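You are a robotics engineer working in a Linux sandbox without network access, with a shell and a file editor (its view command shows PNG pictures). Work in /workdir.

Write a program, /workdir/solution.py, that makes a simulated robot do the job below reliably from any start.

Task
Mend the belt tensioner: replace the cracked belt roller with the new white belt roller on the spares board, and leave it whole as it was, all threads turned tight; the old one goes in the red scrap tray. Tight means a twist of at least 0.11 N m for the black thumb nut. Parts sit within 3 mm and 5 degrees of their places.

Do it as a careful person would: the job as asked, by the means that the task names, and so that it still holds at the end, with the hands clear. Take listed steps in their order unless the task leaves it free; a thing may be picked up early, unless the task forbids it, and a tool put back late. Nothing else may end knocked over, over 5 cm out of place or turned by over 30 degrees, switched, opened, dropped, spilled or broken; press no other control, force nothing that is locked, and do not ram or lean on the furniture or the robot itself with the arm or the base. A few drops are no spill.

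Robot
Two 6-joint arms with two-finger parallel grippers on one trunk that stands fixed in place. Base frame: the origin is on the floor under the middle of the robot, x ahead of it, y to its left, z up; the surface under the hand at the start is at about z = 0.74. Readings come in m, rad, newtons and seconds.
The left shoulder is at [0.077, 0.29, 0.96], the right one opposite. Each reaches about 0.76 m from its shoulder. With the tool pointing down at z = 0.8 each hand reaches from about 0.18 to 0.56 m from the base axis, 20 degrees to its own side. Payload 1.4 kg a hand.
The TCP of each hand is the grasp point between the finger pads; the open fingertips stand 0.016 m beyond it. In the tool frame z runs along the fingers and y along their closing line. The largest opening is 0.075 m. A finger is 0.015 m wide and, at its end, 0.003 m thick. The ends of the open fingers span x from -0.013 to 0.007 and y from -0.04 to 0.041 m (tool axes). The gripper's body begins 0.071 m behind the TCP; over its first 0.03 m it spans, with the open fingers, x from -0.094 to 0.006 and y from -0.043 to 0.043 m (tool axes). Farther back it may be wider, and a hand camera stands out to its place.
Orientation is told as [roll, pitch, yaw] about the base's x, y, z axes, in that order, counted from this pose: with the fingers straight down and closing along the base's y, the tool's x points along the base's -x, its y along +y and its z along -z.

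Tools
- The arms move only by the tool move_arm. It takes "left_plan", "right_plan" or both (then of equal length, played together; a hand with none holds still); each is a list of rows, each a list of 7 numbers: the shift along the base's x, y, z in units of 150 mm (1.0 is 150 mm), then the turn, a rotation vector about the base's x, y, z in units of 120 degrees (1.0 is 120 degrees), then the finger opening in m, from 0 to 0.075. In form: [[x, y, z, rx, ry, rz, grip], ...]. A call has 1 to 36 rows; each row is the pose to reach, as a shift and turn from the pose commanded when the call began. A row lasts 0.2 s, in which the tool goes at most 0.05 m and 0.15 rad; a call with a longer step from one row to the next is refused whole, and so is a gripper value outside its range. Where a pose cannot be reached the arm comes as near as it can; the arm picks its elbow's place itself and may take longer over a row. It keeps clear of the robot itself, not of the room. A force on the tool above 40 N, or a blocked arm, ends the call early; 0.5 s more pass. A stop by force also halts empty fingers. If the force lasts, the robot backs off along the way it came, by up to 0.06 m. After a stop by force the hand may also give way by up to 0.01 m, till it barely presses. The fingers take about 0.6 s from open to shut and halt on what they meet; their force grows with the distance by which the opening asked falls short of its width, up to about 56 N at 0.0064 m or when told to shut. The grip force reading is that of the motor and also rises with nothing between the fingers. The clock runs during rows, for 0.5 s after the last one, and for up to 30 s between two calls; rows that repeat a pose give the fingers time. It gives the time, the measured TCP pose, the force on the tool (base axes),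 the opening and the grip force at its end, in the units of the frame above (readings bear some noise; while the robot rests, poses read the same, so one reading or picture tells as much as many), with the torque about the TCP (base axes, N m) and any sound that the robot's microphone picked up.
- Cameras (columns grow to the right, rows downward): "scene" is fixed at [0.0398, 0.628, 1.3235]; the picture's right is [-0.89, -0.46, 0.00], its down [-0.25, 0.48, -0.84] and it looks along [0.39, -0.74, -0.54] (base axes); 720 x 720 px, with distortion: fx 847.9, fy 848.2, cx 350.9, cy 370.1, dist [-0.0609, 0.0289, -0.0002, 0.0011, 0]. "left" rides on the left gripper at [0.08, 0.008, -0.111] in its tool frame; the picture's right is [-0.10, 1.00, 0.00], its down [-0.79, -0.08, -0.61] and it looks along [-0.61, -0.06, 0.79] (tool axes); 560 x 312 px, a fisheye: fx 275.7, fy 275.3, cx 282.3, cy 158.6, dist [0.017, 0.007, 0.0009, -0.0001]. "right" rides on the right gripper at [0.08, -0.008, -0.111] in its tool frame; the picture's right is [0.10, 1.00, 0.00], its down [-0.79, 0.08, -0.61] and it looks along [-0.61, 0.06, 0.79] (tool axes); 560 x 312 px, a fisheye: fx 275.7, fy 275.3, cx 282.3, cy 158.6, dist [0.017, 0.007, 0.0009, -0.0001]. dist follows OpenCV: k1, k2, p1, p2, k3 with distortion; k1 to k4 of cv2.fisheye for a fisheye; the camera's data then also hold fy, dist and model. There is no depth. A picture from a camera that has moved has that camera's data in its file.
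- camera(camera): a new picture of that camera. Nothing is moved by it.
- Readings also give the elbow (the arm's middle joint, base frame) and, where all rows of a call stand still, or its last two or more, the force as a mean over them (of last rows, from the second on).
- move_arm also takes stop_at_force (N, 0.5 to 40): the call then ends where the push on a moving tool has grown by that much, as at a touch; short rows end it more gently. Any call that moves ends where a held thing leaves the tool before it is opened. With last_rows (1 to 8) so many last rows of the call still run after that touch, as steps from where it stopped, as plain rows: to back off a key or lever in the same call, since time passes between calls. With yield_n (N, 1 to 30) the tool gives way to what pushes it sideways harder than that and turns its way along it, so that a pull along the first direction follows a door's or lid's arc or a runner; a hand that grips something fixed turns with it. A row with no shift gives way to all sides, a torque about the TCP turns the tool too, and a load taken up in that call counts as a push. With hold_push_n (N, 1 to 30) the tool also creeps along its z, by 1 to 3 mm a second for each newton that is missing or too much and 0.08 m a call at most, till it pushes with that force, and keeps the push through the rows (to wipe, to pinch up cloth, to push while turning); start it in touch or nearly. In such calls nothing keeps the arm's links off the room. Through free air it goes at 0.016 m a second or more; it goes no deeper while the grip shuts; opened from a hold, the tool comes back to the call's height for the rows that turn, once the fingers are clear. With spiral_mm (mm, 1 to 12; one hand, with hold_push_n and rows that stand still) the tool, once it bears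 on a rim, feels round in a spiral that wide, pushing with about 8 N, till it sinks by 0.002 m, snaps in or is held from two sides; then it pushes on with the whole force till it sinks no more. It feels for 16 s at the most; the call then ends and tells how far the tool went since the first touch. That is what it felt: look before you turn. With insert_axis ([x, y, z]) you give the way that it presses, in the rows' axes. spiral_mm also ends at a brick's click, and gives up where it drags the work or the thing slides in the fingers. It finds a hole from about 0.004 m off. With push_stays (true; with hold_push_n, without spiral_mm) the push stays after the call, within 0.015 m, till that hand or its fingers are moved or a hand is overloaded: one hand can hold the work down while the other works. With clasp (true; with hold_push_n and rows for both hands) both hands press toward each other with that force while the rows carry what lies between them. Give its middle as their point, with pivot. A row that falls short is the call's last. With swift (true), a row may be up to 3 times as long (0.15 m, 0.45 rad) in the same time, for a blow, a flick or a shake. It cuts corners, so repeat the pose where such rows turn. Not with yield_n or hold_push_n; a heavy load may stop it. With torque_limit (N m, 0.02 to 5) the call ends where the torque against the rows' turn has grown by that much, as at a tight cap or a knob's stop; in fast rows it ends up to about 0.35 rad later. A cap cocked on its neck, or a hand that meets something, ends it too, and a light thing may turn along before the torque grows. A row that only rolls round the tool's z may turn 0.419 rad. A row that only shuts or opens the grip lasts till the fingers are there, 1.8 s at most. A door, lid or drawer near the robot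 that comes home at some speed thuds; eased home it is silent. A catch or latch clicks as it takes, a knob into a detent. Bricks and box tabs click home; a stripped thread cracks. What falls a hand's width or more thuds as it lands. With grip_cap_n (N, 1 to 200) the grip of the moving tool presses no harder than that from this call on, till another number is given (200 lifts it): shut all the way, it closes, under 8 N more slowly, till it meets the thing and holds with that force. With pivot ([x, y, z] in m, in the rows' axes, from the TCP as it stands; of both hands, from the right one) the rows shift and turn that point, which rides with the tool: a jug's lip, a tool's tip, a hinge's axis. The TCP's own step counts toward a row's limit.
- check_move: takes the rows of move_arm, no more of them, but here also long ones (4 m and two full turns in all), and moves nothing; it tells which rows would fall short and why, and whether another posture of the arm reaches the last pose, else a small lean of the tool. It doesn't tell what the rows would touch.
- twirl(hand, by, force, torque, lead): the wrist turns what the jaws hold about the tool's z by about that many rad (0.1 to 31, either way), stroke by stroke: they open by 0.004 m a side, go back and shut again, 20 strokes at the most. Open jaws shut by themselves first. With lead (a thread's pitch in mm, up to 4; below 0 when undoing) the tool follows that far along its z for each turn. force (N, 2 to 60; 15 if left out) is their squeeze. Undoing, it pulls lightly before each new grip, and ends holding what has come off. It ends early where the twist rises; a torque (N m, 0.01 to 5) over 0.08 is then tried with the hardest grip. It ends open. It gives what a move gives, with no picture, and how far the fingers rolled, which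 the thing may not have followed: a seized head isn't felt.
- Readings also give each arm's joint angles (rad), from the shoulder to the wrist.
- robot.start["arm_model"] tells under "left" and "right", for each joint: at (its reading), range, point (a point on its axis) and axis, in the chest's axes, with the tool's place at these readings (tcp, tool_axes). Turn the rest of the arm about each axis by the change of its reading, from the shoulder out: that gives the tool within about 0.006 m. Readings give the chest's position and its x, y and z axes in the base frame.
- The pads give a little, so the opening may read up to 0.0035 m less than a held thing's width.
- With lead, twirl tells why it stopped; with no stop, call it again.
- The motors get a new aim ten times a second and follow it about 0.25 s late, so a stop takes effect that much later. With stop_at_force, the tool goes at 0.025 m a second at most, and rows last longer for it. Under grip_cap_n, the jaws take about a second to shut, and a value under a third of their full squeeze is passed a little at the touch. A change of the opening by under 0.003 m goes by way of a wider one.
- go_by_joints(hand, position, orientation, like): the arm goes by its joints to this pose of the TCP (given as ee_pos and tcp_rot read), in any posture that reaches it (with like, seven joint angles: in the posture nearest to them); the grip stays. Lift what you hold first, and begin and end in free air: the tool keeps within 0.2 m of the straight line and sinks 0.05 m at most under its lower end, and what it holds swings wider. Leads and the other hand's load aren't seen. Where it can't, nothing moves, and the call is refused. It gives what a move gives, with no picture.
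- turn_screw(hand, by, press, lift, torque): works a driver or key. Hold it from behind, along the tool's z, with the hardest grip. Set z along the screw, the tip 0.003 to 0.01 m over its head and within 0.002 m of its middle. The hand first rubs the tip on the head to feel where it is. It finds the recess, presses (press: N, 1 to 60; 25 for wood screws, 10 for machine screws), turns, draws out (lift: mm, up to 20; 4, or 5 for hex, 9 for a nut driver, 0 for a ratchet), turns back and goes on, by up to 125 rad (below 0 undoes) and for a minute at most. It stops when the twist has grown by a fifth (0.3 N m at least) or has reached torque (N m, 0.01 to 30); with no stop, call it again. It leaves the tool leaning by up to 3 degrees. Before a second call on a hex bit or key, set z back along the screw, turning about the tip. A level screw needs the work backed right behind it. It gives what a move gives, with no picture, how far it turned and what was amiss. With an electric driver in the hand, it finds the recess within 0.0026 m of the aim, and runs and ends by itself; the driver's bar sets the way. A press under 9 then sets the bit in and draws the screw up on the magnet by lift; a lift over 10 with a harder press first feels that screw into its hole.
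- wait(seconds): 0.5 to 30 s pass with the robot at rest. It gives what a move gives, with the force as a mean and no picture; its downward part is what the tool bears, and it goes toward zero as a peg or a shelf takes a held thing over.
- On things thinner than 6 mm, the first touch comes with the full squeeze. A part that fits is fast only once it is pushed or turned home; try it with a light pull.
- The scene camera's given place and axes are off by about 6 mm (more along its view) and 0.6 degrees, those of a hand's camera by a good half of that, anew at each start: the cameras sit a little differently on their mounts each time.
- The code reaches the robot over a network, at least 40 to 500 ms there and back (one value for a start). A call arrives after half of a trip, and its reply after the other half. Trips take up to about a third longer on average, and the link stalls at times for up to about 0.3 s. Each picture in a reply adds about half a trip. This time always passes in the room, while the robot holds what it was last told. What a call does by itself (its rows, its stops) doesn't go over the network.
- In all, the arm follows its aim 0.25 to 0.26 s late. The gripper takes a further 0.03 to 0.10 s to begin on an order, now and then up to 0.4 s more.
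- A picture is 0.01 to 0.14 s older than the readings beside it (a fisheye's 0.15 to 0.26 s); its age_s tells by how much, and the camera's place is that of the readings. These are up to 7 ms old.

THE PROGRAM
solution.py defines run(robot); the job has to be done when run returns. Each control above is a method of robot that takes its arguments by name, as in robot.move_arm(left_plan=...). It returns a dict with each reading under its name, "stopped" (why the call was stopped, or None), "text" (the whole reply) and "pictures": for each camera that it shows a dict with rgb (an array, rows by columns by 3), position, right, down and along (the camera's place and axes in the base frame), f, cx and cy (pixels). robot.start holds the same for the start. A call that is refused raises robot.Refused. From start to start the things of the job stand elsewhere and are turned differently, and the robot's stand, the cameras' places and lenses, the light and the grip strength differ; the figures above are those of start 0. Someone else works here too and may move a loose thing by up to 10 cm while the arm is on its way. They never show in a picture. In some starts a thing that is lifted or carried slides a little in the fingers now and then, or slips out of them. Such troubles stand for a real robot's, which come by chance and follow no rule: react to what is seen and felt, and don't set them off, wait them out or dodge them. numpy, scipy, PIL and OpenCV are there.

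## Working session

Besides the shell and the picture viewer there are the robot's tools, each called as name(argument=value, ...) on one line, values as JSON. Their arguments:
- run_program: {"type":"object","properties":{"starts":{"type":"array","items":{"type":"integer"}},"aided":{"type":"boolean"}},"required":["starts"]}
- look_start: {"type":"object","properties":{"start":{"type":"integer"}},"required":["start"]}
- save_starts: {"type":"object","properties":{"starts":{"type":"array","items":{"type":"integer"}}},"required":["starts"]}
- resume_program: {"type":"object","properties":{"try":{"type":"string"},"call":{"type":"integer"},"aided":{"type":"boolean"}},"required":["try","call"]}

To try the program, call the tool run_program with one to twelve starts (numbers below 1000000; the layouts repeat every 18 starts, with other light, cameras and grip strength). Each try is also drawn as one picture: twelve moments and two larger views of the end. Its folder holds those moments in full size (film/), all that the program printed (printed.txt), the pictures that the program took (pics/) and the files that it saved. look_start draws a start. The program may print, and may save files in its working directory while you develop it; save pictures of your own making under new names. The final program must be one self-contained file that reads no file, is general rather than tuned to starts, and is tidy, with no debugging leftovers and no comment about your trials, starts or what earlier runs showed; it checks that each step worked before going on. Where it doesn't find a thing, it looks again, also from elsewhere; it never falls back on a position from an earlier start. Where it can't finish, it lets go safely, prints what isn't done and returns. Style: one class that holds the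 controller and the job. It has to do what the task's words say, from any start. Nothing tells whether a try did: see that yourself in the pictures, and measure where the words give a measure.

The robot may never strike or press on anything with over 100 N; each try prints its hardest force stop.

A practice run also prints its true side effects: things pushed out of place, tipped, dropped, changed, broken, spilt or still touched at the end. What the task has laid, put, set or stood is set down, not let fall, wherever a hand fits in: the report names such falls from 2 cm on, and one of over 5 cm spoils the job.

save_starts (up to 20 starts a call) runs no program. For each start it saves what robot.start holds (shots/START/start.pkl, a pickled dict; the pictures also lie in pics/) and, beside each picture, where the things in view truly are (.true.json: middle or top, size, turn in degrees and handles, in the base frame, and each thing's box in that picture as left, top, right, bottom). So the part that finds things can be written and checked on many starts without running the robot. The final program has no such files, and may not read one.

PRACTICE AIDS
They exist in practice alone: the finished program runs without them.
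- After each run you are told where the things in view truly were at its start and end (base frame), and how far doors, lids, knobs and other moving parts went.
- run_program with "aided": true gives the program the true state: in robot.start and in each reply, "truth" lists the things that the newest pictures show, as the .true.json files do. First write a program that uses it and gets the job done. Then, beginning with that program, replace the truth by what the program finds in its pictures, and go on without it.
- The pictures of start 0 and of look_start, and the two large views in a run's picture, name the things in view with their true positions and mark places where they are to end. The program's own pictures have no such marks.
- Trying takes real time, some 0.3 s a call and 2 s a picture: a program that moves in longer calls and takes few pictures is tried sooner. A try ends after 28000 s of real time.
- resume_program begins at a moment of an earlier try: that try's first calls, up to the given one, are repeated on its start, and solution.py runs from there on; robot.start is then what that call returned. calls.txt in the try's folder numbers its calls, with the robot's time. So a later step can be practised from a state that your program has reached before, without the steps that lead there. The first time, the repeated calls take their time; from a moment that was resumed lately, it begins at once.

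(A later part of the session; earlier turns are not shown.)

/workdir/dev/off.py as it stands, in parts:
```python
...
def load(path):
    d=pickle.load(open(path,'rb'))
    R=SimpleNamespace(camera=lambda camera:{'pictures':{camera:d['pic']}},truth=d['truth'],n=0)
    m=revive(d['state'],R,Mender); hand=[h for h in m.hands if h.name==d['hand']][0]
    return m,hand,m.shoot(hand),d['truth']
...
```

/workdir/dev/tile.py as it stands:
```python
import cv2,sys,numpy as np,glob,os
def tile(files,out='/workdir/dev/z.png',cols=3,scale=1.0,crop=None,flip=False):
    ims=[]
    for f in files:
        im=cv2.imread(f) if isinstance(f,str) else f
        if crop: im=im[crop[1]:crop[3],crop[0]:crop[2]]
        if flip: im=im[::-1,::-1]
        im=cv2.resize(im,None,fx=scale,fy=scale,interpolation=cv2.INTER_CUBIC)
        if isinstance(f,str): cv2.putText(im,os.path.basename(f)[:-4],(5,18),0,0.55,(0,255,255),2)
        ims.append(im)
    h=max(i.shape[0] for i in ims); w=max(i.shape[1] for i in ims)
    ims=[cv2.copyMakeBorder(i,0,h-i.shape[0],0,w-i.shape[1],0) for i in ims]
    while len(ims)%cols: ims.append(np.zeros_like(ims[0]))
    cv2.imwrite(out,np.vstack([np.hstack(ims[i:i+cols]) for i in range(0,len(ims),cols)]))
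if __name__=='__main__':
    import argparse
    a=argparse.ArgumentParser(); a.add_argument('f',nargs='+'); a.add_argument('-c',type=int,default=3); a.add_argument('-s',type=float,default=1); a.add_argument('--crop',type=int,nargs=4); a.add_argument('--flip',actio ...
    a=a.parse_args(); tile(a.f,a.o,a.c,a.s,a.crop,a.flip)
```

run_program(starts=[273832,370636,894943,989570,715863,104170,36347,377647,555309,962453,406977,540665], aided=false)

```text
start 273832: the program ran to its end; ended at 823 s after 333 calls; force stops 0; side effects: none; picture: runs/030_start273832/film.png
truly, at the start (base frame, m): tensioner base middle [0.389, 0.056, 0.776], turned -94.0 degrees; white belt roller middle [0.392, 0.094, 0.793], turned -94.0 degrees; white belt roller middle [0.483, 0.014, 0.75], turned 166.0 degrees; black thumb nut middle [0.392, 0.094, 0.812], turned -94.0 degrees; black thumb nut middle [0.387, 0.018, 0.812], turned -94.0 degrees; cracked belt roller middle [0.387, 0.018, 0.793], turned -94.0 degrees; red scrap tray top [0.455, 0.254, 0.744], turned 68.0 degrees; red scrap tray middle [0.455, 0.254, 0.755], turned -112.0 degrees; spares board middle [0.504, -0.162, 0.747], turned -60.0 degrees
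truly, at the end (base frame, m): tensioner base middle [0.39, 0.056, 0.776], turned -93.0 degrees; white belt roller middle [0.392, 0.094, 0.793], turned -93.0 degrees; white belt roller middle [0.387, 0.018, 0.793], turned -163.0 degrees; black thumb nut middle [0.392, 0.094, 0.812], turned -93.0 degrees; black thumb nut middle [0.387, 0.018, 0.812], turned -111.0 degrees; cracked belt roller middle [0.455, 0.255, 0.754], turned -41.0 degrees; red scrap tray top [0.455, 0.254, 0.744], turned 68.0 degrees; red scrap tray middle [0.455, 0.254, 0.755], turned -112.0 degrees; spares board middle [0.504, -0.162, 0.747], turned -60.0 degrees

start 370636: the program ran to its end; ended at 892 s after 382 calls; force stops 0; side effects: none; picture: runs/030_start370636/film.png
truly, at the start (base frame, m): tensioner base middle [0.389, 0.056, 0.776], turned -94.0 degrees; white belt roller middle [0.392, 0.094, 0.793], turned -94.0 degrees; white belt roller middle [0.483, 0.013, 0.75], turned 166.0 degrees; black thumb nut middle [0.392, 0.094, 0.812], turned -94.0 degrees; black thumb nut middle [0.387, 0.018, 0.812], turned -94.0 degrees; cracked belt roller middle [0.387, 0.018, 0.793], turned -94.0 degrees; red scrap tray top [0.455, 0.254, 0.744], turned 68.0 degrees; spares board middle [0.504, -0.162, 0.747], turned -60.0 degrees; red scrap tray middle [0.455, 0.254, 0.755], turned -112.0 degrees
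truly, at the end (base frame, m): tensioner base middle [0.389, 0.056, 0.776], turned -94.0 degrees; white belt roller middle [0.392, 0.094, 0.793], turned -94.0 degrees; white belt roller middle [0.387, 0.018, 0.793], turned 144.0 degrees; black thumb nut middle [0.392, 0.094, 0.812], turned -94.0 degrees; black thumb nut middle [0.387, 0.018, 0.812], turned -110.0 degrees; cracked belt roller middle [0.456, 0.254, 0.754], turned -20.0 degrees; red scrap tray top [0.455, 0.254, 0.744], turned 68.0 degrees; red scrap tray middle [0.455, 0.254, 0.755], turned -112.0 degrees; spares board middle [0.504, -0.162, 0.747], turned -60.0 degrees
Setback: the white roller is not where it was.

start 894943: the program ran to its end; ended at 849 s after 362 calls; force stops 0; side effects: none; picture: runs/030_start894943/film.png
truly, at the start (base frame, m): tensioner base middle [0.343, -0.093, 0.776], turned -80.0 degrees; white belt roller middle [0.336, -0.055, 0.793], turned -80.0 degrees; white belt roller middle [0.327, -0.386, 0.75], turned 12.0 degrees; black thumb nut middle [0.336, -0.055, 0.812], turned -80.0 degrees; black thumb nut middle [0.35, -0.13, 0.812], turned -80.0 degrees; cracked belt roller middle [0.35, -0.13, 0.793], turned -80.0 degrees; red scrap tray top [0.311, 0.115, 0.744], turned 101.0 degrees; red scrap tray middle [0.311, 0.115, 0.755], turned -79.0 degrees; spares board middle [0.335, -0.262, 0.747], turned -90.0 degrees; belt tensioner leaflet middle [0.622, -0.059, 0.873], turned -84.0 degrees
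truly, at the end (base frame, m): tensioner base middle [0.343, -0.093, 0.776], turned -80.0 degrees; white belt roller middle [0.337, -0.056, 0.793], turned -80.0 degrees; white belt roller middle [0.35, -0.131, 0.793], turned 171.0 degrees; black thumb nut middle [0.337, -0.056, 0.812], turned -80.0 degrees; black thumb nut middle [0.35, -0.131, 0.812], turned -54.0 degrees; cracked belt roller middle [0.309, 0.115, 0.754], turned -11.0 degrees; red scrap tray top [0.311, 0.115, 0.744], turned 101.0 degrees; spares board middle [0.335, -0.262, 0.747], turned -90.0 degrees; orange t-shirt middle [0.553, 0.442, 0.788], its own corners (two of the hem, then the upper outer ends) [[0.647, 0.451, 0.748], [0.543, 0.423, 0.746], [0.634, 0.571, 0.756], [0.622, 0.383, 0.745]], the middle of its top edge [0.443, 0.475, 0.748], 12% lying open; red scrap tray middle [0.311, 0.115, 0.755], turned -79.0 degrees
Setback: the white roller is not where it was.

start 989570: the program ran to its end; ended at 774 s after 331 calls; force stops 0; side effects: none; picture: runs/030_start989570/film.png
truly, at the start (base frame, m): tensioner base middle [0.484, 0.002, 0.776], turned -91.0 degrees; white belt roller middle [0.484, 0.04, 0.793], turned -91.0 degrees; white belt roller middle [0.351, -0.197, 0.759], turned -97.0 degrees; black thumb nut middle [0.484, 0.04, 0.812], turned -91.0 degrees; black thumb nut middle [0.483, -0.036, 0.812], turned -91.0 degrees; cracked belt roller middle [0.483, -0.036, 0.793], turned -91.0 degrees; red scrap tray top [0.355, 0.189, 0.744], turned 65.0 degrees; red scrap tray middle [0.355, 0.189, 0.755], turned -115.0 degrees; spares board middle [0.404, -0.166, 0.747], turned -88.0 degrees; belt tensioner leaflet middle [0.681, -0.06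, 0.873], turned -96.0 degrees
truly, at the end (base frame, m): tensioner base middle [0.484, 0.002, 0.776], turned -91.0 degrees; white belt roller middle [0.484, 0.04, 0.793], turned -91.0 degrees; white belt roller middle [0.483, -0.036, 0.793], turned -161.0 degrees; black thumb nut middle [0.484, 0.04, 0.812], turned -91.0 degrees; black thumb nut middle [0.483, -0.036, 0.812], turned -62.0 degrees; cracked belt roller middle [0.357, 0.19, 0.754], turned -180.0 degrees; red scrap tray top [0.356, 0.189, 0.744], turned 65.0 degrees; red scrap tray middle [0.356, 0.189, 0.755], turned -115.0 degrees; spares board middle [0.404, -0.166, 0.747], turned -88.0 degrees; orange t-shirt middle [0.603, 0.543, 0.788], its own corners (two of the hem, then the upper outer ends) [[0.697, 0.551, 0.748], [0.592, 0.524, 0.746], [0.683, 0.672, 0.756], [0.672, 0.483, 0.745]], the middle of its top edge [0.492, 0.575, 0.748], 12% lying open

start 715863: the program ran to its end; ended at 903 s after 334 calls; force stops 0; side effects: none; picture: runs/030_start715863/film.png
truly, at the start (base frame, m): tensioner base middle [0.347, 0.003, 0.776], turned -63.0 degrees; white belt roller middle [0.33, 0.037, 0.793], turned -63.0 degrees; white belt roller middle [0.474, -0.005, 0.75], turned -125.0 degrees; black thumb nut middle [0.33, 0.037, 0.812], turned -63.0 degrees; black thumb nut middle [0.365, -0.031, 0.812], turned -63.0 degrees; cracked belt roller middle [0.365, -0.031, 0.793], turned -63.0 degrees; red scrap tray top [0.403, 0.227, 0.744], turned 88.0 degrees; red scrap tray middle [0.403, 0.227, 0.755], turned -92.0 degrees; spares board middle [0.32, -0.191, 0.747], turned -113.0 degrees; belt tensioner leaflet middle [0.623, 0.028, 0.873], turned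 -90.0 degrees; orange t-shirt middle [0.553, 0.542, 0.788], its own corners (two of the hem, then the upper outer ends) [[0.647, 0.551, 0.748], [0.543, 0.523, 0.746], [0.634, 0.671, 0.756], [0.622, 0.483, 0.745]], the middle of its top edge [0.443, 0.575, 0.748], 12% lying open
truly, at the end (base frame, m): tensioner base middle [0.348, 0.003, 0.776], turned -63.0 degrees; white belt roller middle [0.33, 0.037, 0.793], turned -63.0 degrees; white belt roller middle [0.365, -0.03, 0.793], turned -100.0 degrees; black thumb nut middle [0.33, 0.037, 0.812], turned -63.0 degrees; black thumb nut middle [0.365, -0.031, 0.812], turned -38.0 degrees; cracked belt roller middle [0.403, 0.226, 0.754], turned -8.0 degrees; red scrap tray top [0.403, 0.227, 0.744], turned 88.0 degrees; spares board middle [0.32, -0.191, 0.747], turned -113.0 degrees; red scrap tray middle [0.403, 0.227, 0.755], turned -92.0 degrees; orange t-shirt middle [0.553, 0.542, 0.788], its own corners (two of the hem, then the upper outer ends) [[0.647, 0.551, 0.748], [0.543, 0.523, 0.746], [0.634, 0.671, 0.756], [0.622, 0.483, 0.745]], the middle of its top edge [0.443, 0.575, 0.748], 12% lying open

start 104170: the program ran to its end; ended at 826 s after 351 calls; force stops 0; side effects: none; picture: runs/030_start104170/film.png
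truly, at the start (base frame, m): tensioner base middle [0.519, 0.056, 0.776], turned -104.0 degrees; white belt roller middle [0.529, 0.093, 0.793], turned -104.0 degrees; white belt roller middle [0.44, -0.206, 0.75], turned 158.0 degrees; black thumb nut middle [0.529, 0.093, 0.812], turned -104.0 degrees; black thumb nut middle [0.51, 0.019, 0.812], turned -104.0 degrees; cracked belt roller middle [0.51, 0.019, 0.793], turned -104.0 degrees; red scrap tray top [0.454, 0.263, 0.744], turned 66.0 degrees; red scrap tray middle [0.454, 0.263, 0.755], turned -114.0 degrees; spares board middle [0.458, -0.111, 0.747], turned -88.0 degrees
truly, at the end (base frame, m): tensioner base middle [0.519, 0.056, 0.776], turned -104.0 degrees; white belt roller middle [0.528, 0.093, 0.793], turned -104.0 degrees; white belt roller middle [0.51, 0.018, 0.793], turned -48.0 degrees; black thumb nut middle [0.528, 0.092, 0.812], turned -104.0 degrees; black thumb nut middle [0.51, 0.019, 0.812], turned -18.0 degrees; cracked belt roller middle [0.452, 0.264, 0.754], turned 44.0 degrees; red scrap tray top [0.454, 0.263, 0.744], turned 66.0 degrees; red scrap tray middle [0.454, 0.263, 0.755], turned -114.0 degrees; spares board middle [0.458, -0.111, 0.747], turned -88.0 degrees

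start 36347: the program ran to its end; ended at 830 s after 361 calls; force stops 0; side effects: none; picture: runs/030_start36347/film.png
truly, at the start (base frame, m): tensioner base middle [0.46, 0.049, 0.776], turned -44.0 degrees; white belt roller middle [0.433, 0.075, 0.793], turned -44.0 degrees; white belt roller middle [0.485, -0.174, 0.759], turned 91.0 degrees; black thumb nut middle [0.433, 0.075, 0.812], turned -44.0 degrees; black thumb nut middle [0.488, 0.022, 0.812], turned -44.0 degrees; cracked belt roller middle [0.488, 0.022, 0.793], turned -44.0 degrees; red scrap tray top [0.471, 0.259, 0.744], turned 108.0 degrees; red scrap tray middle [0.471, 0.259, 0.755], turned -72.0 degrees; spares board middle [0.482, -0.135, 0.747], turned -126.0 degrees
truly, at the end (base frame, m): tensioner base middle [0.461, 0.048, 0.776], turned -44.0 degrees; white belt roller middle [0.433, 0.074, 0.793], turned -44.0 degrees; white belt roller middle [0.488, 0.021, 0.793], turned -7.0 degrees; black thumb nut middle [0.433, 0.074, 0.812], turned -44.0 degrees; black thumb nut middle [0.488, 0.022, 0.812], turned 51.0 degrees; cracked belt roller middle [0.471, 0.258, 0.754], turned -66.0 degrees; red scrap tray top [0.471, 0.259, 0.744], turned 108.0 degrees; red scrap tray middle [0.471, 0.259, 0.755], turned -72.0 degrees; spares board middle [0.482, -0.135, 0.747], turned -126.0 degrees

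start 377647: the program ran to its end; ended at 788 s after 344 calls; force stops 0; side effects: none; picture: runs/030_start377647/film.png
truly, at the start (base frame, m): tensioner base middle [0.387, -0.039, 0.776], turned -86.0 degrees; white belt roller middle [0.384, -0.001, 0.793], turned -86.0 degrees; white belt roller middle [0.323, -0.279, 0.759], turned -33.0 degrees; black thumb nut middle [0.384, -0.001, 0.812], turned -86.0 degrees; black thumb nut middle [0.389, -0.077, 0.812], turned -86.0 degrees; cracked belt roller middle [0.389, -0.077, 0.793], turned -86.0 degrees; red scrap tray top [0.403, 0.144, 0.744], turned 66.0 degrees; spares board middle [0.342, -0.25, 0.747], turned -85.0 degrees; red scrap tray middle [0.403, 0.144, 0.755], turned -114.0 degrees; belt tensioner leaflet middle [0.637, -0.025, 0.873], turned -103.0 degrees
truly, at the end (base frame, m): tensioner base middle [0.386, -0.039, 0.776], turned -86.0 degrees; white belt roller middle [0.384, -0.001, 0.793], turned -86.0 degrees; white belt roller middle [0.389, -0.077, 0.793], turned -4.0 degrees; black thumb nut middle [0.384, -0.001, 0.812], turned -86.0 degrees; black thumb nut middle [0.389, -0.077, 0.812], turned -45.0 degrees; cracked belt roller middle [0.402, 0.145, 0.754], turned -41.0 degrees; red scrap tray top [0.403, 0.144, 0.744], turned 66.0 degrees; spares board middle [0.342, -0.25, 0.747], turned -85.0 degrees; red scrap tray middle [0.403, 0.144, 0.755], turned -114.0 degrees; orange t-shirt middle [0.553, 0.492, 0.788], its own corners (two of the hem, then the upper outer ends) [[0.647, 0.501, 0.748], [0.543, 0.473, 0.746], [0.634, 0.621, 0.756], [0.622, 0.433, 0.745]], the middle of its top edge [0.443, 0.525, 0.748], 12% lying open

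start 555309: the program ran to its end; ended at 995 s after 366 calls; force stops 0; side effects: none; picture: runs/030_start555309/film.png
truly, at the start (base frame, m): tensioner base middle [0.479, -0.006, 0.776], turned -81.0 degrees; white belt roller middle [0.473, 0.032, 0.793], turned -81.0 degrees; white belt roller middle [0.348, -0.251, 0.75], turned 39.0 degrees; black thumb nut middle [0.473, 0.032, 0.812], turned -81.0 degrees; black thumb nut middle [0.485, -0.043, 0.812], turned -81.0 degrees; cracked belt roller middle [0.485, -0.043, 0.793], turned -81.0 degrees; red scrap tray top [0.422, 0.212, 0.744], turned 122.0 degrees; red scrap tray middle [0.422, 0.212, 0.755], turned -58.0 degrees; spares board middle [0.465, -0.165, 0.747], turned -90.0 degrees
truly, at the end (base frame, m): tensioner base middle [0.479, -0.006, 0.776], turned -80.0 degrees; white belt roller middle [0.473, 0.031, 0.793], turned -80.0 degrees; white belt roller middle [0.486, -0.044, 0.793], turned 25.0 degrees; black thumb nut middle [0.473, 0.031, 0.812], turned -80.0 degrees; black thumb nut middle [0.486, -0.044, 0.812], turned -62.0 degrees; cracked belt roller middle [0.422, 0.212, 0.754], turned -40.0 degrees; red scrap tray top [0.422, 0.212, 0.744], turned 122.0 degrees; red scrap tray middle [0.422, 0.212, 0.755], turned -58.0 degrees; spares board middle [0.465, -0.165, 0.747], turned -90.0 degrees
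Setback: the white roller is not where it was.

start 962453: the program ran to its end; ended at 856 s after 360 calls; force stops 0; side effects: none; picture: runs/030_start962453/film.png
truly, at the start (base frame, m): tensioner base middle [0.337, 0.055, 0.776], turned -105.0 degrees; white belt roller middle [0.347, 0.092, 0.793], turned -105.0 degrees; white belt roller middle [0.455, 0.102, 0.75], turned 58.0 degrees; black thumb nut middle [0.347, 0.092, 0.812], turned -105.0 degrees; black thumb nut middle [0.328, 0.018, 0.812], turned -105.0 degrees; cracked belt roller middle [0.328, 0.018, 0.793], turned -105.0 degrees; red scrap tray top [0.385, 0.244, 0.744], turned 115.0 degrees; red scrap tray middle [0.385, 0.244, 0.755], turned -65.0 degrees; spares board middle [0.415, -0.164, 0.747], turned -88.0 degrees
truly, at the end (base frame, m): tensioner base middle [0.337, 0.055, 0.776], turned -105.0 degrees; white belt roller middle [0.347, 0.092, 0.793], turned -104.0 degrees; white belt roller middle [0.328, 0.018, 0.793], turned 19.0 degrees; black thumb nut middle [0.347, 0.092, 0.812], turned -105.0 degrees; black thumb nut middle [0.328, 0.018, 0.812], turned -49.0 degrees; cracked belt roller middle [0.387, 0.244, 0.754], turned -27.0 degrees; red scrap tray top [0.385, 0.244, 0.744], turned 115.0 degrees; red scrap tray middle [0.385, 0.244, 0.755], turned -65.0 degrees; spares board middle [0.415, -0.164, 0.747], turned -88.0 degrees
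Setback: the thumb nut is not where it was.

start 406977: the program ran to its end; ended at 847 s after 364 calls; force stops 0; side effects: none; picture: runs/030_start406977/film.png
truly, at the start (base frame, m): tensioner base middle [0.4, -0.039, 0.776], turned -80.0 degrees; white belt roller middle [0.393, -0.001, 0.793], turned -80.0 degrees; white belt roller middle [0.482, -0.205, 0.755], turned -131.0 degrees; black thumb nut middle [0.393, -0.001, 0.812], turned -80.0 degrees; black thumb nut middle [0.406, -0.076, 0.812], turned -80.0 degrees; cracked belt roller middle [0.406, -0.076, 0.793], turned -80.0 degrees; red scrap tray top [0.434, 0.161, 0.744], turned 110.0 degrees; red scrap tray middle [0.434, 0.161, 0.755], turned -70.0 degrees; spares board middle [0.415, -0.215, 0.747], turned -90.0 degrees; belt tensioner leaflet middle [0.663, -0.074, 0.873], turned -91.0 degrees
truly, at the end (base frame, m): tensioner base middle [0.4, -0.039, 0.776], turned -80.0 degrees; white belt roller middle [0.394, -0.002, 0.793], turned -80.0 degrees; white belt roller middle [0.407, -0.076, 0.793], turned -89.0 degrees; black thumb nut middle [0.394, -0.002, 0.812], turned -80.0 degrees; black thumb nut middle [0.407, -0.076, 0.812], turned -57.0 degrees; cracked belt roller middle [0.435, 0.159, 0.754], turned -33.0 degrees; red scrap tray top [0.434, 0.161, 0.744], turned 110.0 degrees; spares board middle [0.415, -0.215, 0.747], turned -90.0 degrees; red scrap tray middle [0.434, 0.161, 0.755], turned -70.0 degrees; orange t-shirt middle [0.603, 0.493, 0.788], its own corners (two of the hem, then the upper outer ends) [[0.697, 0.501, 0.748], [0.592, 0.474, 0.746], [0.683, 0.622, 0.756], [0.672, 0.433, 0.745]], the middle of its top edge [0.492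, 0.525, 0.748], 12% lying open
Setback: the white roller is not where it was.

start 540665: the program ran to its end; ended at 779 s after 327 calls; force stops 0; side effects: none; picture: runs/030_start540665/film.png
truly, at the start (base frame, m): tensioner base middle [0.37, -0.049, 0.776], turned -105.0 degrees; white belt roller middle [0.38, -0.012, 0.793], turned -105.0 degrees; white belt roller middle [0.343, -0.256, 0.759], turned 21.0 degrees; black thumb nut middle [0.38, -0.012, 0.812], turned -105.0 degrees; black thumb nut middle [0.361, -0.086, 0.812], turned -105.0 degrees; cracked belt roller middle [0.361, -0.086, 0.793], turned -105.0 degrees; red scrap tray top [0.301, 0.155, 0.744], turned 68.0 degrees; spares board middle [0.38, -0.247, 0.747], turned -94.0 degrees; orange t-shirt middle [0.553, 0.493, 0.788], its own corners (two of the hem, then the upper outer ends) [[0.647, 0.501, 0.748], [0.542, 0.473, 0.746], [0.633, 0.622, 0.756], [0.622, 0.433, 0.745]], the middle of its top edge [0.442, 0.525, 0.748], 12% lying open; belt tensioner leaflet middle [0.611, -0.126, 0.873], turned -101.0 degrees; red scrap tray middle [0.301, 0.155, 0.755], turned -112.0 degrees; white laundry basket middle [0.655, 0.515, 0.782], turned -90.0 degrees
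truly, at the end (base frame, m): tensioner base middle [0.37, -0.049, 0.776], turned -106.0 degrees; white belt roller middle [0.38, -0.012, 0.793], turned -106.0 degrees; white belt roller middle [0.359, -0.085, 0.793], turned 68.0 degrees; black thumb nut middle [0.38, -0.012, 0.812], turned -106.0 degrees; black thumb nut middle [0.359, -0.085, 0.812], turned -60.0 degrees; cracked belt roller middle [0.307, 0.153, 0.754], turned -83.0 degrees; red scrap tray top [0.301, 0.155, 0.744], turned 68.0 degrees; spares board middle [0.38, -0.247, 0.747], turned -94.0 degrees; red scrap tray middle [0.301, 0.155, 0.755], turned -112.0 degrees; orange t-shirt middle [0.553, 0.493, 0.788], its own corners (two of the hem, then the upper outer ends) [[0.647, 0.501, 0.748], [0.542, 0.473, 0.746], [0.633, 0.622, 0.756], [0.622, 0.433, 0.745]], the middle of its top edge [0.442, 0.525, 0.748], 12% lying open; belt tensioner leaflet middle [0.611, -0.126, 0.873], turned -101.0 degrees
```

```bash
cd /workdir/dev; python3 - <<'E'
import glob,cv2,re
from tile import tile
ims=[]
for s in (370636,894943,555309,406977,962453):
    P=[p for p in sorted(glob.glob(f'/workdir/runs/030_start{s}/pics/*.png')) if '/000_' not in p]
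    seq=''.join('l' if 'left' in p[-9:] else 'r' for p in P)
    import json,numpy as np
    z=[json.load(open(p[:-3]+'json'))['position'][2] for p in P]
    starts=[i for i in range(len(P)-9) if seq[i:i+10]=='lllllrrrrr' and min(z[i:i+10])>1.0]
    a,b=starts[0],starts[1]
    pick=(P[a+5],P[b+5]) if s!=962453 else (P[b-1],P[b+6])
    print(s,starts,[p[-13:] for p in pick])
    for p in pick:
        im=cv2.imread(p)[::-1,::-1].copy(); cv2.putText(im,f'{s} {p.split("/")[-1][:-4]}',(5,300),0,.6,(0,255,255),2); ims.append(im)
tile(ims,'/workdir/dev/z.png',4,0.7)
E
cmp /workdir/solution.py /workdir/runs/030_start273832/solution.py && echo "solution.py is the tested one"; ls /workdir/runs/030_start273832/film
```

```text
370636 [0, 47, 110] ['018_right.png', '208_right.png']
894943 [0, 47, 100] ['017_right.png', '205_right.png']
555309 [0, 46, 104] ['018_right.png', '206_right.png']
406977 [0, 47, 100] ['018_right.png', '209_right.png']
962453 [0, 58, 100] ['223_right.png', '241_right.png']
solution.py is the tested one
00_0s.png
01_24s.png
02_84s.png
03_112s.png
04_140s.png
05_182s.png
06_265s.png
07_333s.png
08_413s.png
09_519s.png
10_727s.png
11_823s.png
```

View /workdir/dev/z.png

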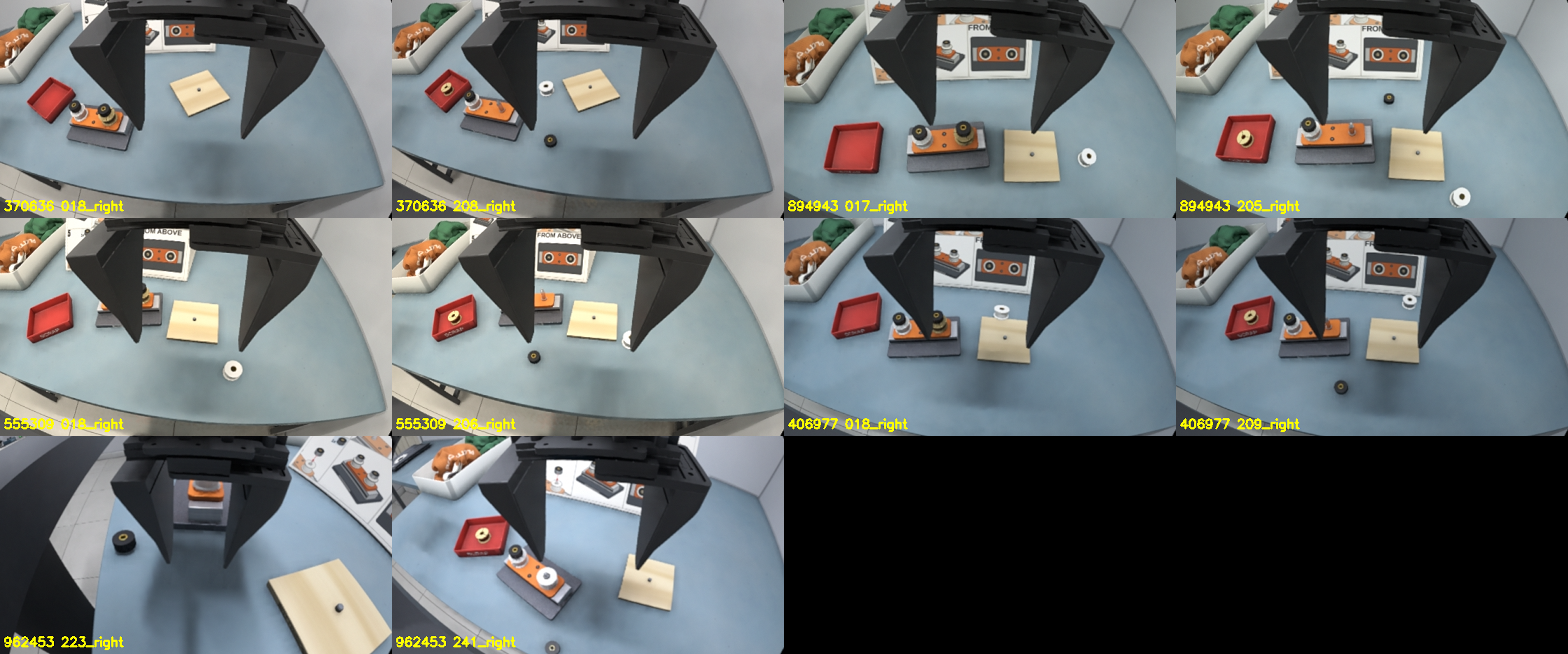

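```bash
cd /workdir && cmp solution.py dev/job_v30.py && echo same && wc -l solution.py && python3 -m py_compile solution.py && echo compiled && grep -n -i -E "truth|open\(|imwrite|imread|pickle|\.save|start [0-9]|run [0-9]|debug|TODO" solution.py; grep -n -E "^class |^def |^import |^from " solution.py; ls
```

```text
same
1343 solution.py
compiled
10:from collections import namedtuple
11:from functools import lru_cache, partial
12:from types import SimpleNamespace
14:import cv2
15:import numpy as np
16:from numpy.linalg import inv, norm
17:from scipy.ndimage import binary_opening, distance_transform_edt, gaussian_filter1d, maximum_filter
18:from scipy.spatial.transform import Rotation
36:def disc(x, y, radius, *rest):
40:def stacked(solids, x, z):
147:def turn(vector):
151:def frame(axes=np.eye(3), origin=ORIGIN):
157:def carry(pose, points):
161:def raised(pose, height):
165:def moved(pose, step, about=ORIGIN):
171:def gap(goal, pose, about=ORIGIN):
177:def slant(pose):
181:def swivel(start, end):
187:def hand_axes(lean, heading):
191:def line(start, end, pace=0.03):
197:def forward(chain, joints):
208:def backward(chain, goal, joints):
221:def grip_on(part, lean):
227:def finger_corners(opening):
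235:def hand_points(opening):
248:def distance_beside(solid, points):
256:def outline(solid):
275:def hides(solid, points, eye):
285:def solid_edges(solids, eye):
307:def finger_edges(side):
325:def make_view(picture):
334:def project(view, points):
343:def sample(image, pixels, outside=0):
348:def covered(view, hulls, border=3):
357:def hulls_of(solids, pose):
361:def altered(view, **changes):
365:def blinded(view, hulls, border=3):
370:def tints(rgb):
375:def likeness(view, colour, shade=0.0):
384:def which_roller(view, pose):
393:def mapped(view, image, z):
399:def bare_cells(view, table, shade=0.0):
405:def candidates(view, thing, table, count=6):
428:def edges_in_view(view, edges_from, pose):
442:def contrast(slopes, cues):
447:def slide_onto(view, edges_from, pose, reach):
467:def fit(view, edges_from, pose, spread, prior=None, about=ORIGIN, reaches=(8, 6, 4, 3, 2.5, 2.5)):
507:def fit_thing(view, thing, pose, spread, slide=0):
514:def fit_fingers(view, side):
523:def spread_of(sideways, height, tilt, spin=0.2):
529:class Mender:
1342:def run(robot):
__pycache__
dev
pics
runs
shots
solution.py
start0
```

```bash
cd /workdir && sed -n 1,420p solution.py
```

```text
"""Mend the belt tensioner: swap its cracked roller for the new one.

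The arms' readings are off by centimetres, so the hand cameras guide every step.
Edge models of the things are fitted to the pictures, and each sight of the
tensioner also refines an error model of the arm that looked.

Lengths are in m and angles in rad. A pose is a 4 x 4 matrix in the base frame;
a thing's own frame stands on the middle of its underside.
"""
from collections import namedtuple
from functools import lru_cache, partial
from types import SimpleNamespace

import cv2
import numpy as np
from numpy.linalg import inv, norm
from scipy.ndimage import binary_opening, distance_transform_edt, gaussian_filter1d, maximum_filter
from scipy.spatial.transform import Rotation

DEG = np.pi / 180
ORIGIN = np.zeros(3)
UP = np.array([0.0, 0.0, 1.0])
FINGERS_DOWN = np.diag([-1.0, 1.0, -1.0])

# ---------------------------------------------------------------- the things

# An upright prism with a rounded rectangular outline. Where it has a cue, its
# outline is sought in pictures: cue . rgb is greater inside than outside.
Solid = namedtuple("Solid", "x y half_x half_y radius bottom top cue weight front",
                   defaults=(None, 1.0, True))
# A thing is searched for by the colour and shape of its patch, then fitted by its solids.
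# Unless it is round, it looks the same in so many headings.
Thing = namedtuple("Thing", "name colour patch solids headings", defaults=(0,))


def disc(x, y, radius, *rest):
    return Solid(x, y, radius, radius, radius, *rest)


def stacked(solids, x, z):
    return tuple(s._replace(x=x, bottom=s.bottom + z, top=s.top + z) for s in solids)


ANY, DARK, BLUE, NOT_BLUE = (0, 0, 0), (-0.33, -0.33, -0.33), (0, 0, 1), (0, 0, -1)
RED, NOT_RED, YELLOW, GREY = (1, -1, 0), (-1, 0, 0), (1, 0, -1), (0.95, -1.05, -0.05)

# Mean and spread of log(r / g), log(b / g) and log(g), all relative to the table.
TABLE_COLOUR = (0, 0, -0.05), (0.05, 0.05, 0.3)
ORANGE = (0.57, -0.62, -0.15), (0.13, 0.15, 0.4)
SCARLET = (1.0, -0.1, -0.8), (0.2, 0.15, 0.5)
WOOD = (0.19, -0.26, 0.15), (0.06, 0.07, 0.3)
WHITE = (0.08, -0.05, 0.42), (0.08, 0.08, 0.2)
BROWN = (0.2, -0.35, -0.25), (0.08, 0.1, 0.35)
BLACK = (0.09, -0.03, -1.1), (0.1, 0.1, 0.35)
SHADE = 0.8        # by how much the hand's shadow lowers log(g)
YELLOWED = -0.24   # the log(b / g) that parts the cracked roller from the white ones

TABLE_Z = 0.74
POST_X = 0.038        # the cracked roller's post, along the tensioner
ROLLER_SEAT = 0.043   # heights on that post, above the table
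NUT_SEAT = 0.064      # also the top of the shoulder that the roller slides over
STUD_TOP = 0.073
THREAD_LENGTH = 0.006
PITCH = 0.001
LOOSENING_GRIP = 40   # N
SEATING_TWIST = 0.15  # N m: the rise that tells that the nut has come down on its seat
TIGHT_TWIST = 0.33    # N m as read: well over the 0.11 asked, with the joints' friction on top
ATTEMPTS = 10

SPOOL = (disc(0, 0, 0.018, 0, 0.0025), disc(0, 0, 0.015, 0.0025, 0.0175),
         disc(0, 0, 0.018, 0.0175, 0.02))
NEW_ROLLER = Thing("white roller", WHITE, disc(0, 0, 0.018, 0, 0.018), SPOOL + (
    disc(0, 0, 0.018, 0.0025, 0.0025, BLUE, 0.5), disc(0, 0, 0.018, 0.02, 0.02, ANY),
    disc(0, 0, 0.0055, 0.02, 0.02, NOT_BLUE)))
OLD_ROLLER = Thing("cracked roller", BROWN, disc(0, 0, 0.02, 0, 0.012), (
    disc(0, 0, 0.018, 0, 0.0025, ANY), SPOOL[1], SPOOL[2],
    disc(0, 0, 0.018, 0.02, 0.02, ANY), disc(0, 0, 0.0055, 0.02, 0.02, DARK, 0.5)))
ROLLERS = (OLD_ROLLER, NEW_ROLLER)
NUT = Thing("thumb nut", BLACK, disc(0, 0, 0.014, 0, 0.01), (
    disc(0, 0, 0.008, 0, 0.0047), disc(0, 0, 0.0128, 0.0047, 0.016, DARK, 0.7),
    disc(0, 0, 0.005, 0.0163, 0.0163, YELLOW)))
PLATE = Solid(0, 0, 0.0619, 0.0219, 0.008, 0.0338, 0.04, RED)
TENSIONER = Thing("tensioner", ORANGE, PLATE, (
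    Solid(0, 0, 0.08, 0.05, 0.005, 0, 0.0117, GREY, 0.3, False),
    Solid(0, 0, 0.075, 0.02, 0.001, 0.012, 0.034), PLATE,
    disc(0, -0.012, 0.004, 0.0406, 0.0406, NOT_RED), disc(0, 0.012, 0.004, 0.0406, 0.0406, NOT_RED),
    *stacked(SPOOL, -POST_X, ROLLER_SEAT), *stacked(NUT.solids, -POST_X, NUT_SEAT),
    disc(POST_X, 0, 0.018, 0.04, 0.063), disc(POST_X, 0, 0.013, 0.063, 0.087)), 1)
TRAY = Thing("scrap tray", SCARLET, Solid(0, 0, 0.065, 0.055, 0.005, 0, 0.018),
             (Solid(0, 0, 0.065, 0.055, 0.005, 0, 0.03, RED),), 2)
TRAY_FLOOR = 0.004
TRAY_WALLS = (Solid(0, 0, 0.065, 0.055, 0, 0, TRAY_FLOOR),
              *(Solid(x, 0, 0.003, 0.055, 0, 0, 0.03) for x in (-0.062, 0.062)),
              *(Solid(0, y, 0.065, 0.003, 0, 0, 0.03) for y in (-0.052, 0.052)))
BOARD = Thing("spares board", WOOD, Solid(0, 0, 0.055, 0.055, 0.001, 0, 0.009),
              (Solid(0, 0, 0.055, 0.055, 0.001, 0.009, 0.009, YELLOW),
               Solid(0, 0, 0.055, 0.055, 0.001, 0, 0.009), disc(0, 0, 0.004, 0.009, 0.015)), 4)

# How a part is held: its width, the grasp point's height on it, the squeeze and the opening.
Hold = namedtuple("Hold", "width height force opening")
HOLDS = {NUT: Hold(0.0256, 0.0125, 25, 0.042), NEW_ROLLER: Hold(0.036, 0.017, 45, 0.056),
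         OLD_ROLLER: Hold(0.036, 0.017, 45, 0.056)}

# ---------------------------------------------------------------- the hands

JOINTS = [0, 1, 3, 4, 5, 6]
ROW_UNITS = np.repeat([0.15, 120 * DEG], 3)
# An arm's errors: each joint's offset and scale, then a shift and turn of the tool.
ARM_SPREAD = np.repeat([0.035, 0.015, 0.002, 0.005], [6, 6, 3, 3])
TRAVEL_HEIGHT = 0.125
FULLY_OPEN = 0.075
GRASP_POINT = np.array([-0.001, 0.0, 0.007])
BODY = np.array([(x, y, z) for x in (-0.094, 0.008) for y in np.linspace(-0.07, 0.07, 5)
                 for z in (-0.066, -0.1)])
LEANS = np.arange(5, 41, 5) * DEG       # of the fingers, away from the robot
SWINGS = np.arange(-90, 91, 10) * DEG   # of the hand, from straight out
# Silhouettes of the left hand's two open fingers in mm: the outer edge as
# (thickness, z) at x = 6, the pad's slanted edge as (x, z). The right hand mirrors them.
FINGER_BACKS = {
    -1: [(3.23, 11.91), (4.56, 4.55), (6.05, -4.11), (7.53, -11.97), (10.54, -19.24),
         (14.73, -29.2), (18.52, -38.26)],
    1: [(4.13, 8.21), (5.64, 0.04), (7.02, -8.7), (9.73, -17.07), (13.05, -24.63),
        (17.28, -34.87), (21.24, -44.32)]}
FINGER_PADS = {
    -1: [(-4.27, 15.05), (-6.32, 13.55), (-11.16, 8.05), (-15.79, 3.05), (-20.87, -3.95),
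         (-24.8, -9.97), (-30.79, -18.96)],
    1: [(-2.85, 13.7), (-5.4, 12.18), (-10.08, 6.66), (-14.91, 1.65), (-19.51, -5.36),
        (-22.85, -11.36), (-28.14, -20.36)]}
# Places to look from, for the left hand: x, y, height above the table, lean, heading.
LOOKOUTS = [(0.27, 0.16, 0.25, 0, 0), (0.30, 0.05, 0.24, 0, -15 * DEG),
            (0.30, 0.30, 0.25, 0, -10 * DEG), (0.39, 0.16, 0.21, 5 * DEG, -20 * DEG),
            (0.33, 0.08, 0.21, 0, -70 * DEG)]
STAND = (0.18, 0.88)   # the robot's own stand reaches this far ahead and this high
PARKING = (0.28, 0.36, 0.26, 0, 0)

# The table as a map of square cells.
CELL = 0.002
MAP_X, MAP_Y = np.meshgrid(np.arange(0.12, 0.76, CELL), np.arange(-0.56, 0.56, CELL), indexing="ij")
MAP = np.dstack([MAP_X, MAP_Y])
WORK_AREA = (MAP_X > 0.28) & (MAP_X < 0.55) & (np.abs(MAP_Y) < 0.3)

Setback = type("Setback", (Exception,), {"__doc__": "A step went wrong and has to be begun again."})

# ---------------------------------------------------------------- geometry


def turn(vector):
    return cv2.Rodrigues(np.array(vector, float))[0]


def frame(axes=np.eye(3), origin=ORIGIN):
    pose = np.eye(4)
    pose[:3, :3], pose[:3, 3] = axes, origin
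    return pose


def carry(pose, points):
    return np.asarray(points) @ pose[:3, :3].T + pose[:3, 3]


def raised(pose, height):
    return frame(origin=height * UP) @ pose


def moved(pose, step, about=ORIGIN):
    """The pose shifted by step[:3] and turned by step[3:] about a point of its own frame."""
    axes, pivot = turn(step[3:]), carry(pose, about)
    return frame(axes, pivot - axes @ pivot + step[:3]) @ pose


def gap(goal, pose, about=ORIGIN):
    """The step with which moved() takes the pose to the goal."""
    return np.r_[carry(goal, about) - carry(pose, about),
                 Rotation.from_matrix(goal[:3, :3] @ pose[:3, :3].T).as_rotvec()]


def slant(pose):
    return np.arccos(np.clip(pose[2, 2], -1, 1))


def swivel(start, end):
    """The least rotation from one unit vector to another."""
    axis = np.cross(start, end)
    return turn(axis / (norm(axis) + 1e-12) * np.arctan2(norm(axis), start @ end))


def hand_axes(lean, heading):
    return turn(heading * UP) @ turn([0, -lean, 0]) @ FINGERS_DOWN


def line(start, end, pace=0.03):
    step = gap(end, start)
    count = int(np.ceil(max(norm(step[:3]) / pace, norm(step[3:]) / 0.12, 1)))
    return [moved(start, step * k / count) for k in range(1, count + 1)]


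def forward(chain, joints):
    """The tool's pose at these joint angles, and the joints' axes and points."""
    pose, axes, points = np.eye(4), [], []
    for axis, point, angle in zip(chain.axes, chain.points, joints - chain.zero):
        axes.append(pose[:3, :3] @ axis)
        points.append(carry(pose, point))
        rotation = turn(axis * angle)
        pose = pose @ frame(rotation, point - rotation @ point)
    return pose @ chain.tool, np.array(axes), np.array(points)


def backward(chain, goal, joints):
    """Joint angles that bring the tool as near to the goal as it comes, and the rest of the way."""
    for _ in range(14):
        pose, axes, points = forward(chain, joints)
        miss = gap(goal, pose)
        if norm(miss) < 2e-4:
            break
        rates = np.c_[np.cross(axes, pose[:3, 3] - points), axes].T
        step = rates.T @ np.linalg.solve(rates @ rates.T + 1e-5 * np.eye(6), miss)
        joints = joints + step * min(1, 0.5 / np.abs(step).max())
    return joints, norm(miss)


def grip_on(part, lean):
    """The part's pose in the frame of a tool that holds it with this lean."""
    axes = hand_axes(lean, 0)
    return inv(frame(axes, HOLDS[part].height * UP - axes @ GRASP_POINT))


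def finger_corners(opening):
    """The corners of the two fingers, in the tool frame."""
    corners = np.array([(7, 0, 16), (7, 4, 14), (-6, 0, 16), (-12, 0, 9), (-60, 0, -65),
                        (7, 25, -50), (7, 27, -70), (7, 0, -70)]) / 1000 + [0, opening / 2, 0]
    return corners, corners * [1, -1, 1]


@lru_cache(None)
def hand_points(opening):
    """Points all over the fingers, the gripper's body and its camera, in the tool frame."""
    parts = [np.linspace(corners[a], corners[b], 7) for corners in finger_corners(opening)
             for a, b in ((0, 7), (1, 5), (2, 4), (5, 6))]
    for xs, ys, zs in (((-0.094, 0.008), (-0.05, 0.05), (-0.1, -0.071)),
                       ((0.065, 0.108), (-0.025, 0.025), (-0.14, -0.098))):
        grid = np.meshgrid(np.linspace(*xs, 5), np.linspace(*ys, 5), zs)
        parts.append(np.stack(grid, -1).reshape(-1, 3))
    return np.vstack(parts)

# ---------------------------------------------------------------- solids and their edges


def distance_beside(solid, points):
    """How far points lie outside the solid's outline, seen from above."""
    beyond = (np.abs(points[..., :2] - [solid.x, solid.y])
              - [solid.half_x - solid.radius, solid.half_y - solid.radius])
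    return norm(np.maximum(beyond, 0), axis=-1) + np.minimum(beyond.max(-1), 0) - solid.radius


@lru_cache(None)
def outline(solid):
    """Points round the solid's outline, about 3 mm apart, and their outward normals."""
    straight = np.array([solid.half_x, solid.half_y]) - solid.radius
    arc_count = max(3, round(solid.radius * np.pi / 2 / 0.003))
    points, normals = [], []
    for k, signs in enumerate([(1, 1), (-1, 1), (-1, -1), (1, -1)]):
        angles = (k + (np.arange(arc_count) + 0.5) / arc_count) * np.pi / 2
        normals.append(np.c_[np.cos(angles), np.sin(angles)])
        points.append(straight * signs + solid.radius * normals[-1])
        length = 2 * straight[k % 2]
        count = round(length / 0.003)
        outward = np.array([np.cos((k + 1) * np.pi / 2), np.sin((k + 1) * np.pi / 2)])
        along = np.outer((np.arange(count) + 0.5) * length / max(count, 1), [-outward[1], outward[0]])
        normals.append(np.tile(outward, (count, 1)))
        points.append(straight * signs + solid.radius * outward + along)
    flat = [(0, 0), (0, 1)]
    return np.pad(np.vstack(points) + [solid.x, solid.y], flat), np.pad(np.vstack(normals), flat)


def hides(solid, points, eye):
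    """Which points the solid covers, seen from the eye."""
    rays = eye - points
    rise = np.where(np.abs(rays[:, 2:]) < 1e-6, 1e-6, rays[:, 2:])
    span = np.sort(([solid.bottom, solid.top + 0.0007] - points[:, 2:]) / rise, 1).clip(0, 1)
    steps = span[:, :1] + np.diff(span) * np.linspace(0.02, 1, 14)
    nearest = distance_beside(solid, points[:, None] + steps[..., None] * rays[:, None]).min(1)
    return (np.diff(span)[:, 0] > 1e-4) & (points[:, 2] < solid.top - 1e-4) & (nearest < 0.0007)


def solid_edges(solids, eye):
    """The visible edges, as rows of point, tangent, outward direction, cue and weight."""
    rows = []
    for solid in (s for s in solids if s.cue):
        points, normals = outline(solid)
        facing = (((eye - points) * normals).sum(1) > 0) & (solid.top > solid.bottom)
        points = points + np.outer(np.where(facing, solid.bottom, solid.top), UP)
        edges = np.c_[points, np.cross(UP, normals), normals][~facing | solid.front]
        if solid.half_x == solid.radius and solid.top - solid.bottom > 0.005:
            sight = (eye - [solid.x, solid.y, 0]) * [1, 1, 0]
            angle = np.arccos(min(1, solid.radius / norm(sight)))
            for normal in (turn(sign * angle * UP) @ sight / norm(sight) for sign in (-1, 1)):
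                foot = solid.radius * normal + [solid.x, solid.y, 0]
                heights = np.linspace(solid.bottom + 0.002, solid.top - 0.002, 4)
                edges = np.vstack([edges, [np.r_[foot + z * UP, UP, normal] for z in heights]])
        for other in solids:
            if other is not solid and other.top > other.bottom:
                edges = edges[~hides(other, edges[:, :3], eye)]
        rows.append(np.c_[edges, np.tile([*solid.cue, solid.weight], (len(edges), 1))])
    return np.vstack(rows)


def finger_edges(side):
    """The edges of a hand's open fingers, in the rows of solid_edges()."""
    rows = []
    for finger in (-1, 1):
        outward = np.array([0, side * finger, 0])
        back, pad = np.array(FINGER_BACKS[finger]) / 1000, np.array(FINGER_PADS[finger]) / 1000
        for corners, normal in ((np.outer(back[:, 1], UP) + np.outer(back[:, 0], outward)
                                 + [0.006, 0, 0], outward),
                                (np.insert(pad, 1, 0, axis=1), -outward)):
            corners = corners + outward * FULLY_OPEN / 2
            for start, along in zip(corners, np.diff(corners, axis=0)):
                rows += [np.r_[start + along * share, along / norm(along), normal, DARK, 1]
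                         for share in (0.125, 0.375, 0.625, 0.875)]
    return np.array(rows)

# ---------------------------------------------------------------- pictures


def make_view(picture):
    axes = Rotation.from_matrix(np.array([picture[k] for k in ("right", "down", "along")]).T)
    rgb = picture["rgb"].astype(np.float32)
    return SimpleNamespace(rgb=rgb, pose=frame(axes.as_matrix(), picture["position"]),
                           focal=np.array([picture["f"], picture["fy"]]), lens=picture["dist"],
                           centre=np.array([picture["cx"], picture["cy"]]),
                           blind=np.zeros(rgb.shape[:2], bool))


def project(view, points):
    """The pixels at which a fisheye view shows these points."""
    points = carry(inv(view.pose), points)
    off_axis = norm(points[..., :2], axis=-1, keepdims=True) + 1e-12
    angle = np.arctan2(off_axis, points[..., 2:])
    angle = angle * np.polyval([*view.lens[::-1], 1], angle * angle)
    return points[..., :2] * angle / off_axis * view.focal + view.centre


def sample(image, pixels, outside=0):
    return cv2.remap(image, pixels.astype(np.float32), None, cv2.INTER_LINEAR,
                     borderValue=(outside,) * 3)


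def covered(view, hulls, border=3):
    """The pixels covered by the convex hulls of these sets of points."""
    mask = np.zeros(view.blind.shape, np.uint8)
    for points in hulls:
        pixels = np.round(project(view, points)).astype(np.int32)
        cv2.fillConvexPoly(mask, cv2.convexHull(pixels), 1)
    return cv2.dilate(mask, np.ones((2 * border + 1,) * 2, np.uint8)) > 0


def hulls_of(solids, pose):
    return [carry(pose, np.vstack([outline(s)[0] + z * UP for z in (s.bottom, s.top)])) for s in solids]


def altered(view, **changes):
    return SimpleNamespace(**{**vars(view), **changes})


def blinded(view, hulls, border=3):
    """The view with whatever lies within these hulls left out."""
    return altered(view, blind=view.blind | covered(view, hulls, border))


def tints(rgb):
    """Colours without their brightness: log(r / g) and log(b / g)."""
    return np.log((rgb[..., ::2] + 8) / (rgb[..., 1:2] + 8))


def likeness(view, colour, shade=0.0):
    """How well each pixel matches the colour, from 0 to 1, if it may lie in so much shade."""
    brightness = np.log((view.rgb[..., 1] + 8) / (view.table[1] + 8))
    off = np.dstack([tints(view.rgb) - tints(view.table), brightness]) - colour[0]
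    off[..., 2] -= off[..., 2].clip(-shade, 0)
    off /= colour[1]
    return np.exp(-0.5 * (off ** 2).sum(2)).astype(np.float32)


def which_roller(view, pose):
    """Tell by its tint which roller stands at this pose."""
    inside = covered(view, hulls_of(SPOOL[1:2], pose), 0) & ~view.blind
    if not inside.any():
        raise Setback("the roller is hidden")
    blue = np.median(tints(view.rgb[inside]) - tints(view.table), axis=0)[1]
    return OLD_ROLLER if blue < YELLOWED else NEW_ROLLER


def mapped(view, image, z):
    """The image laid on the map at this height, and the cells that the view shows."""
    pixels = project(view, np.dstack([MAP, np.full(MAP_X.shape, z)]))
    return sample(image, pixels), sample(view.blind.astype(np.float32), pixels, 1) < 0.01


def bare_cells(view, table, shade=0.0):
    """The map's cells that the view shows as bare table, and all that it shows."""
    like, shown = mapped(view, likeness(view, TABLE_COLOUR, shade), table)
    return shown & (like > 0.1), shown


def candidates(view, thing, table, count=6):
    """Upright poses amid open ground at which the view shows the thing's colour and shape."""
    patch = thing.patch
    like, shown = mapped(view, likeness(view, thing.colour), table + patch.top)
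    like = np.where(shown, np.minimum(2 * like, 1), 0.25).astype(np.float32)
    size = int((np.hypot(patch.half_x, patch.half_y) + 0.016) / CELL)
    grid = np.dstack(np.mgrid[-size:size + 1, -size:size + 1]) * CELL
    headings = np.arange(-180, 0, 9) * DEG if thing.headings else [0]
    scores = []
    for heading in headings:
        distance = distance_beside(patch, grid @ turn(heading * UP)[:2, :2])
        inside, around = distance < 0, (distance > 0.005) & (distance < 0.016)
        scores.append(cv2.filter2D(like, -1, inside / inside.sum() - around / around.sum()))
    ground = np.max([likeness(view, colour) for colour in (TABLE_COLOUR, WOOD, SCARLET)], axis=0)
    ground, shown = mapped(view, ground, table)
    ground, shown = (cv2.blur(cells.astype(np.float32), (3 * size,) * 2)
```

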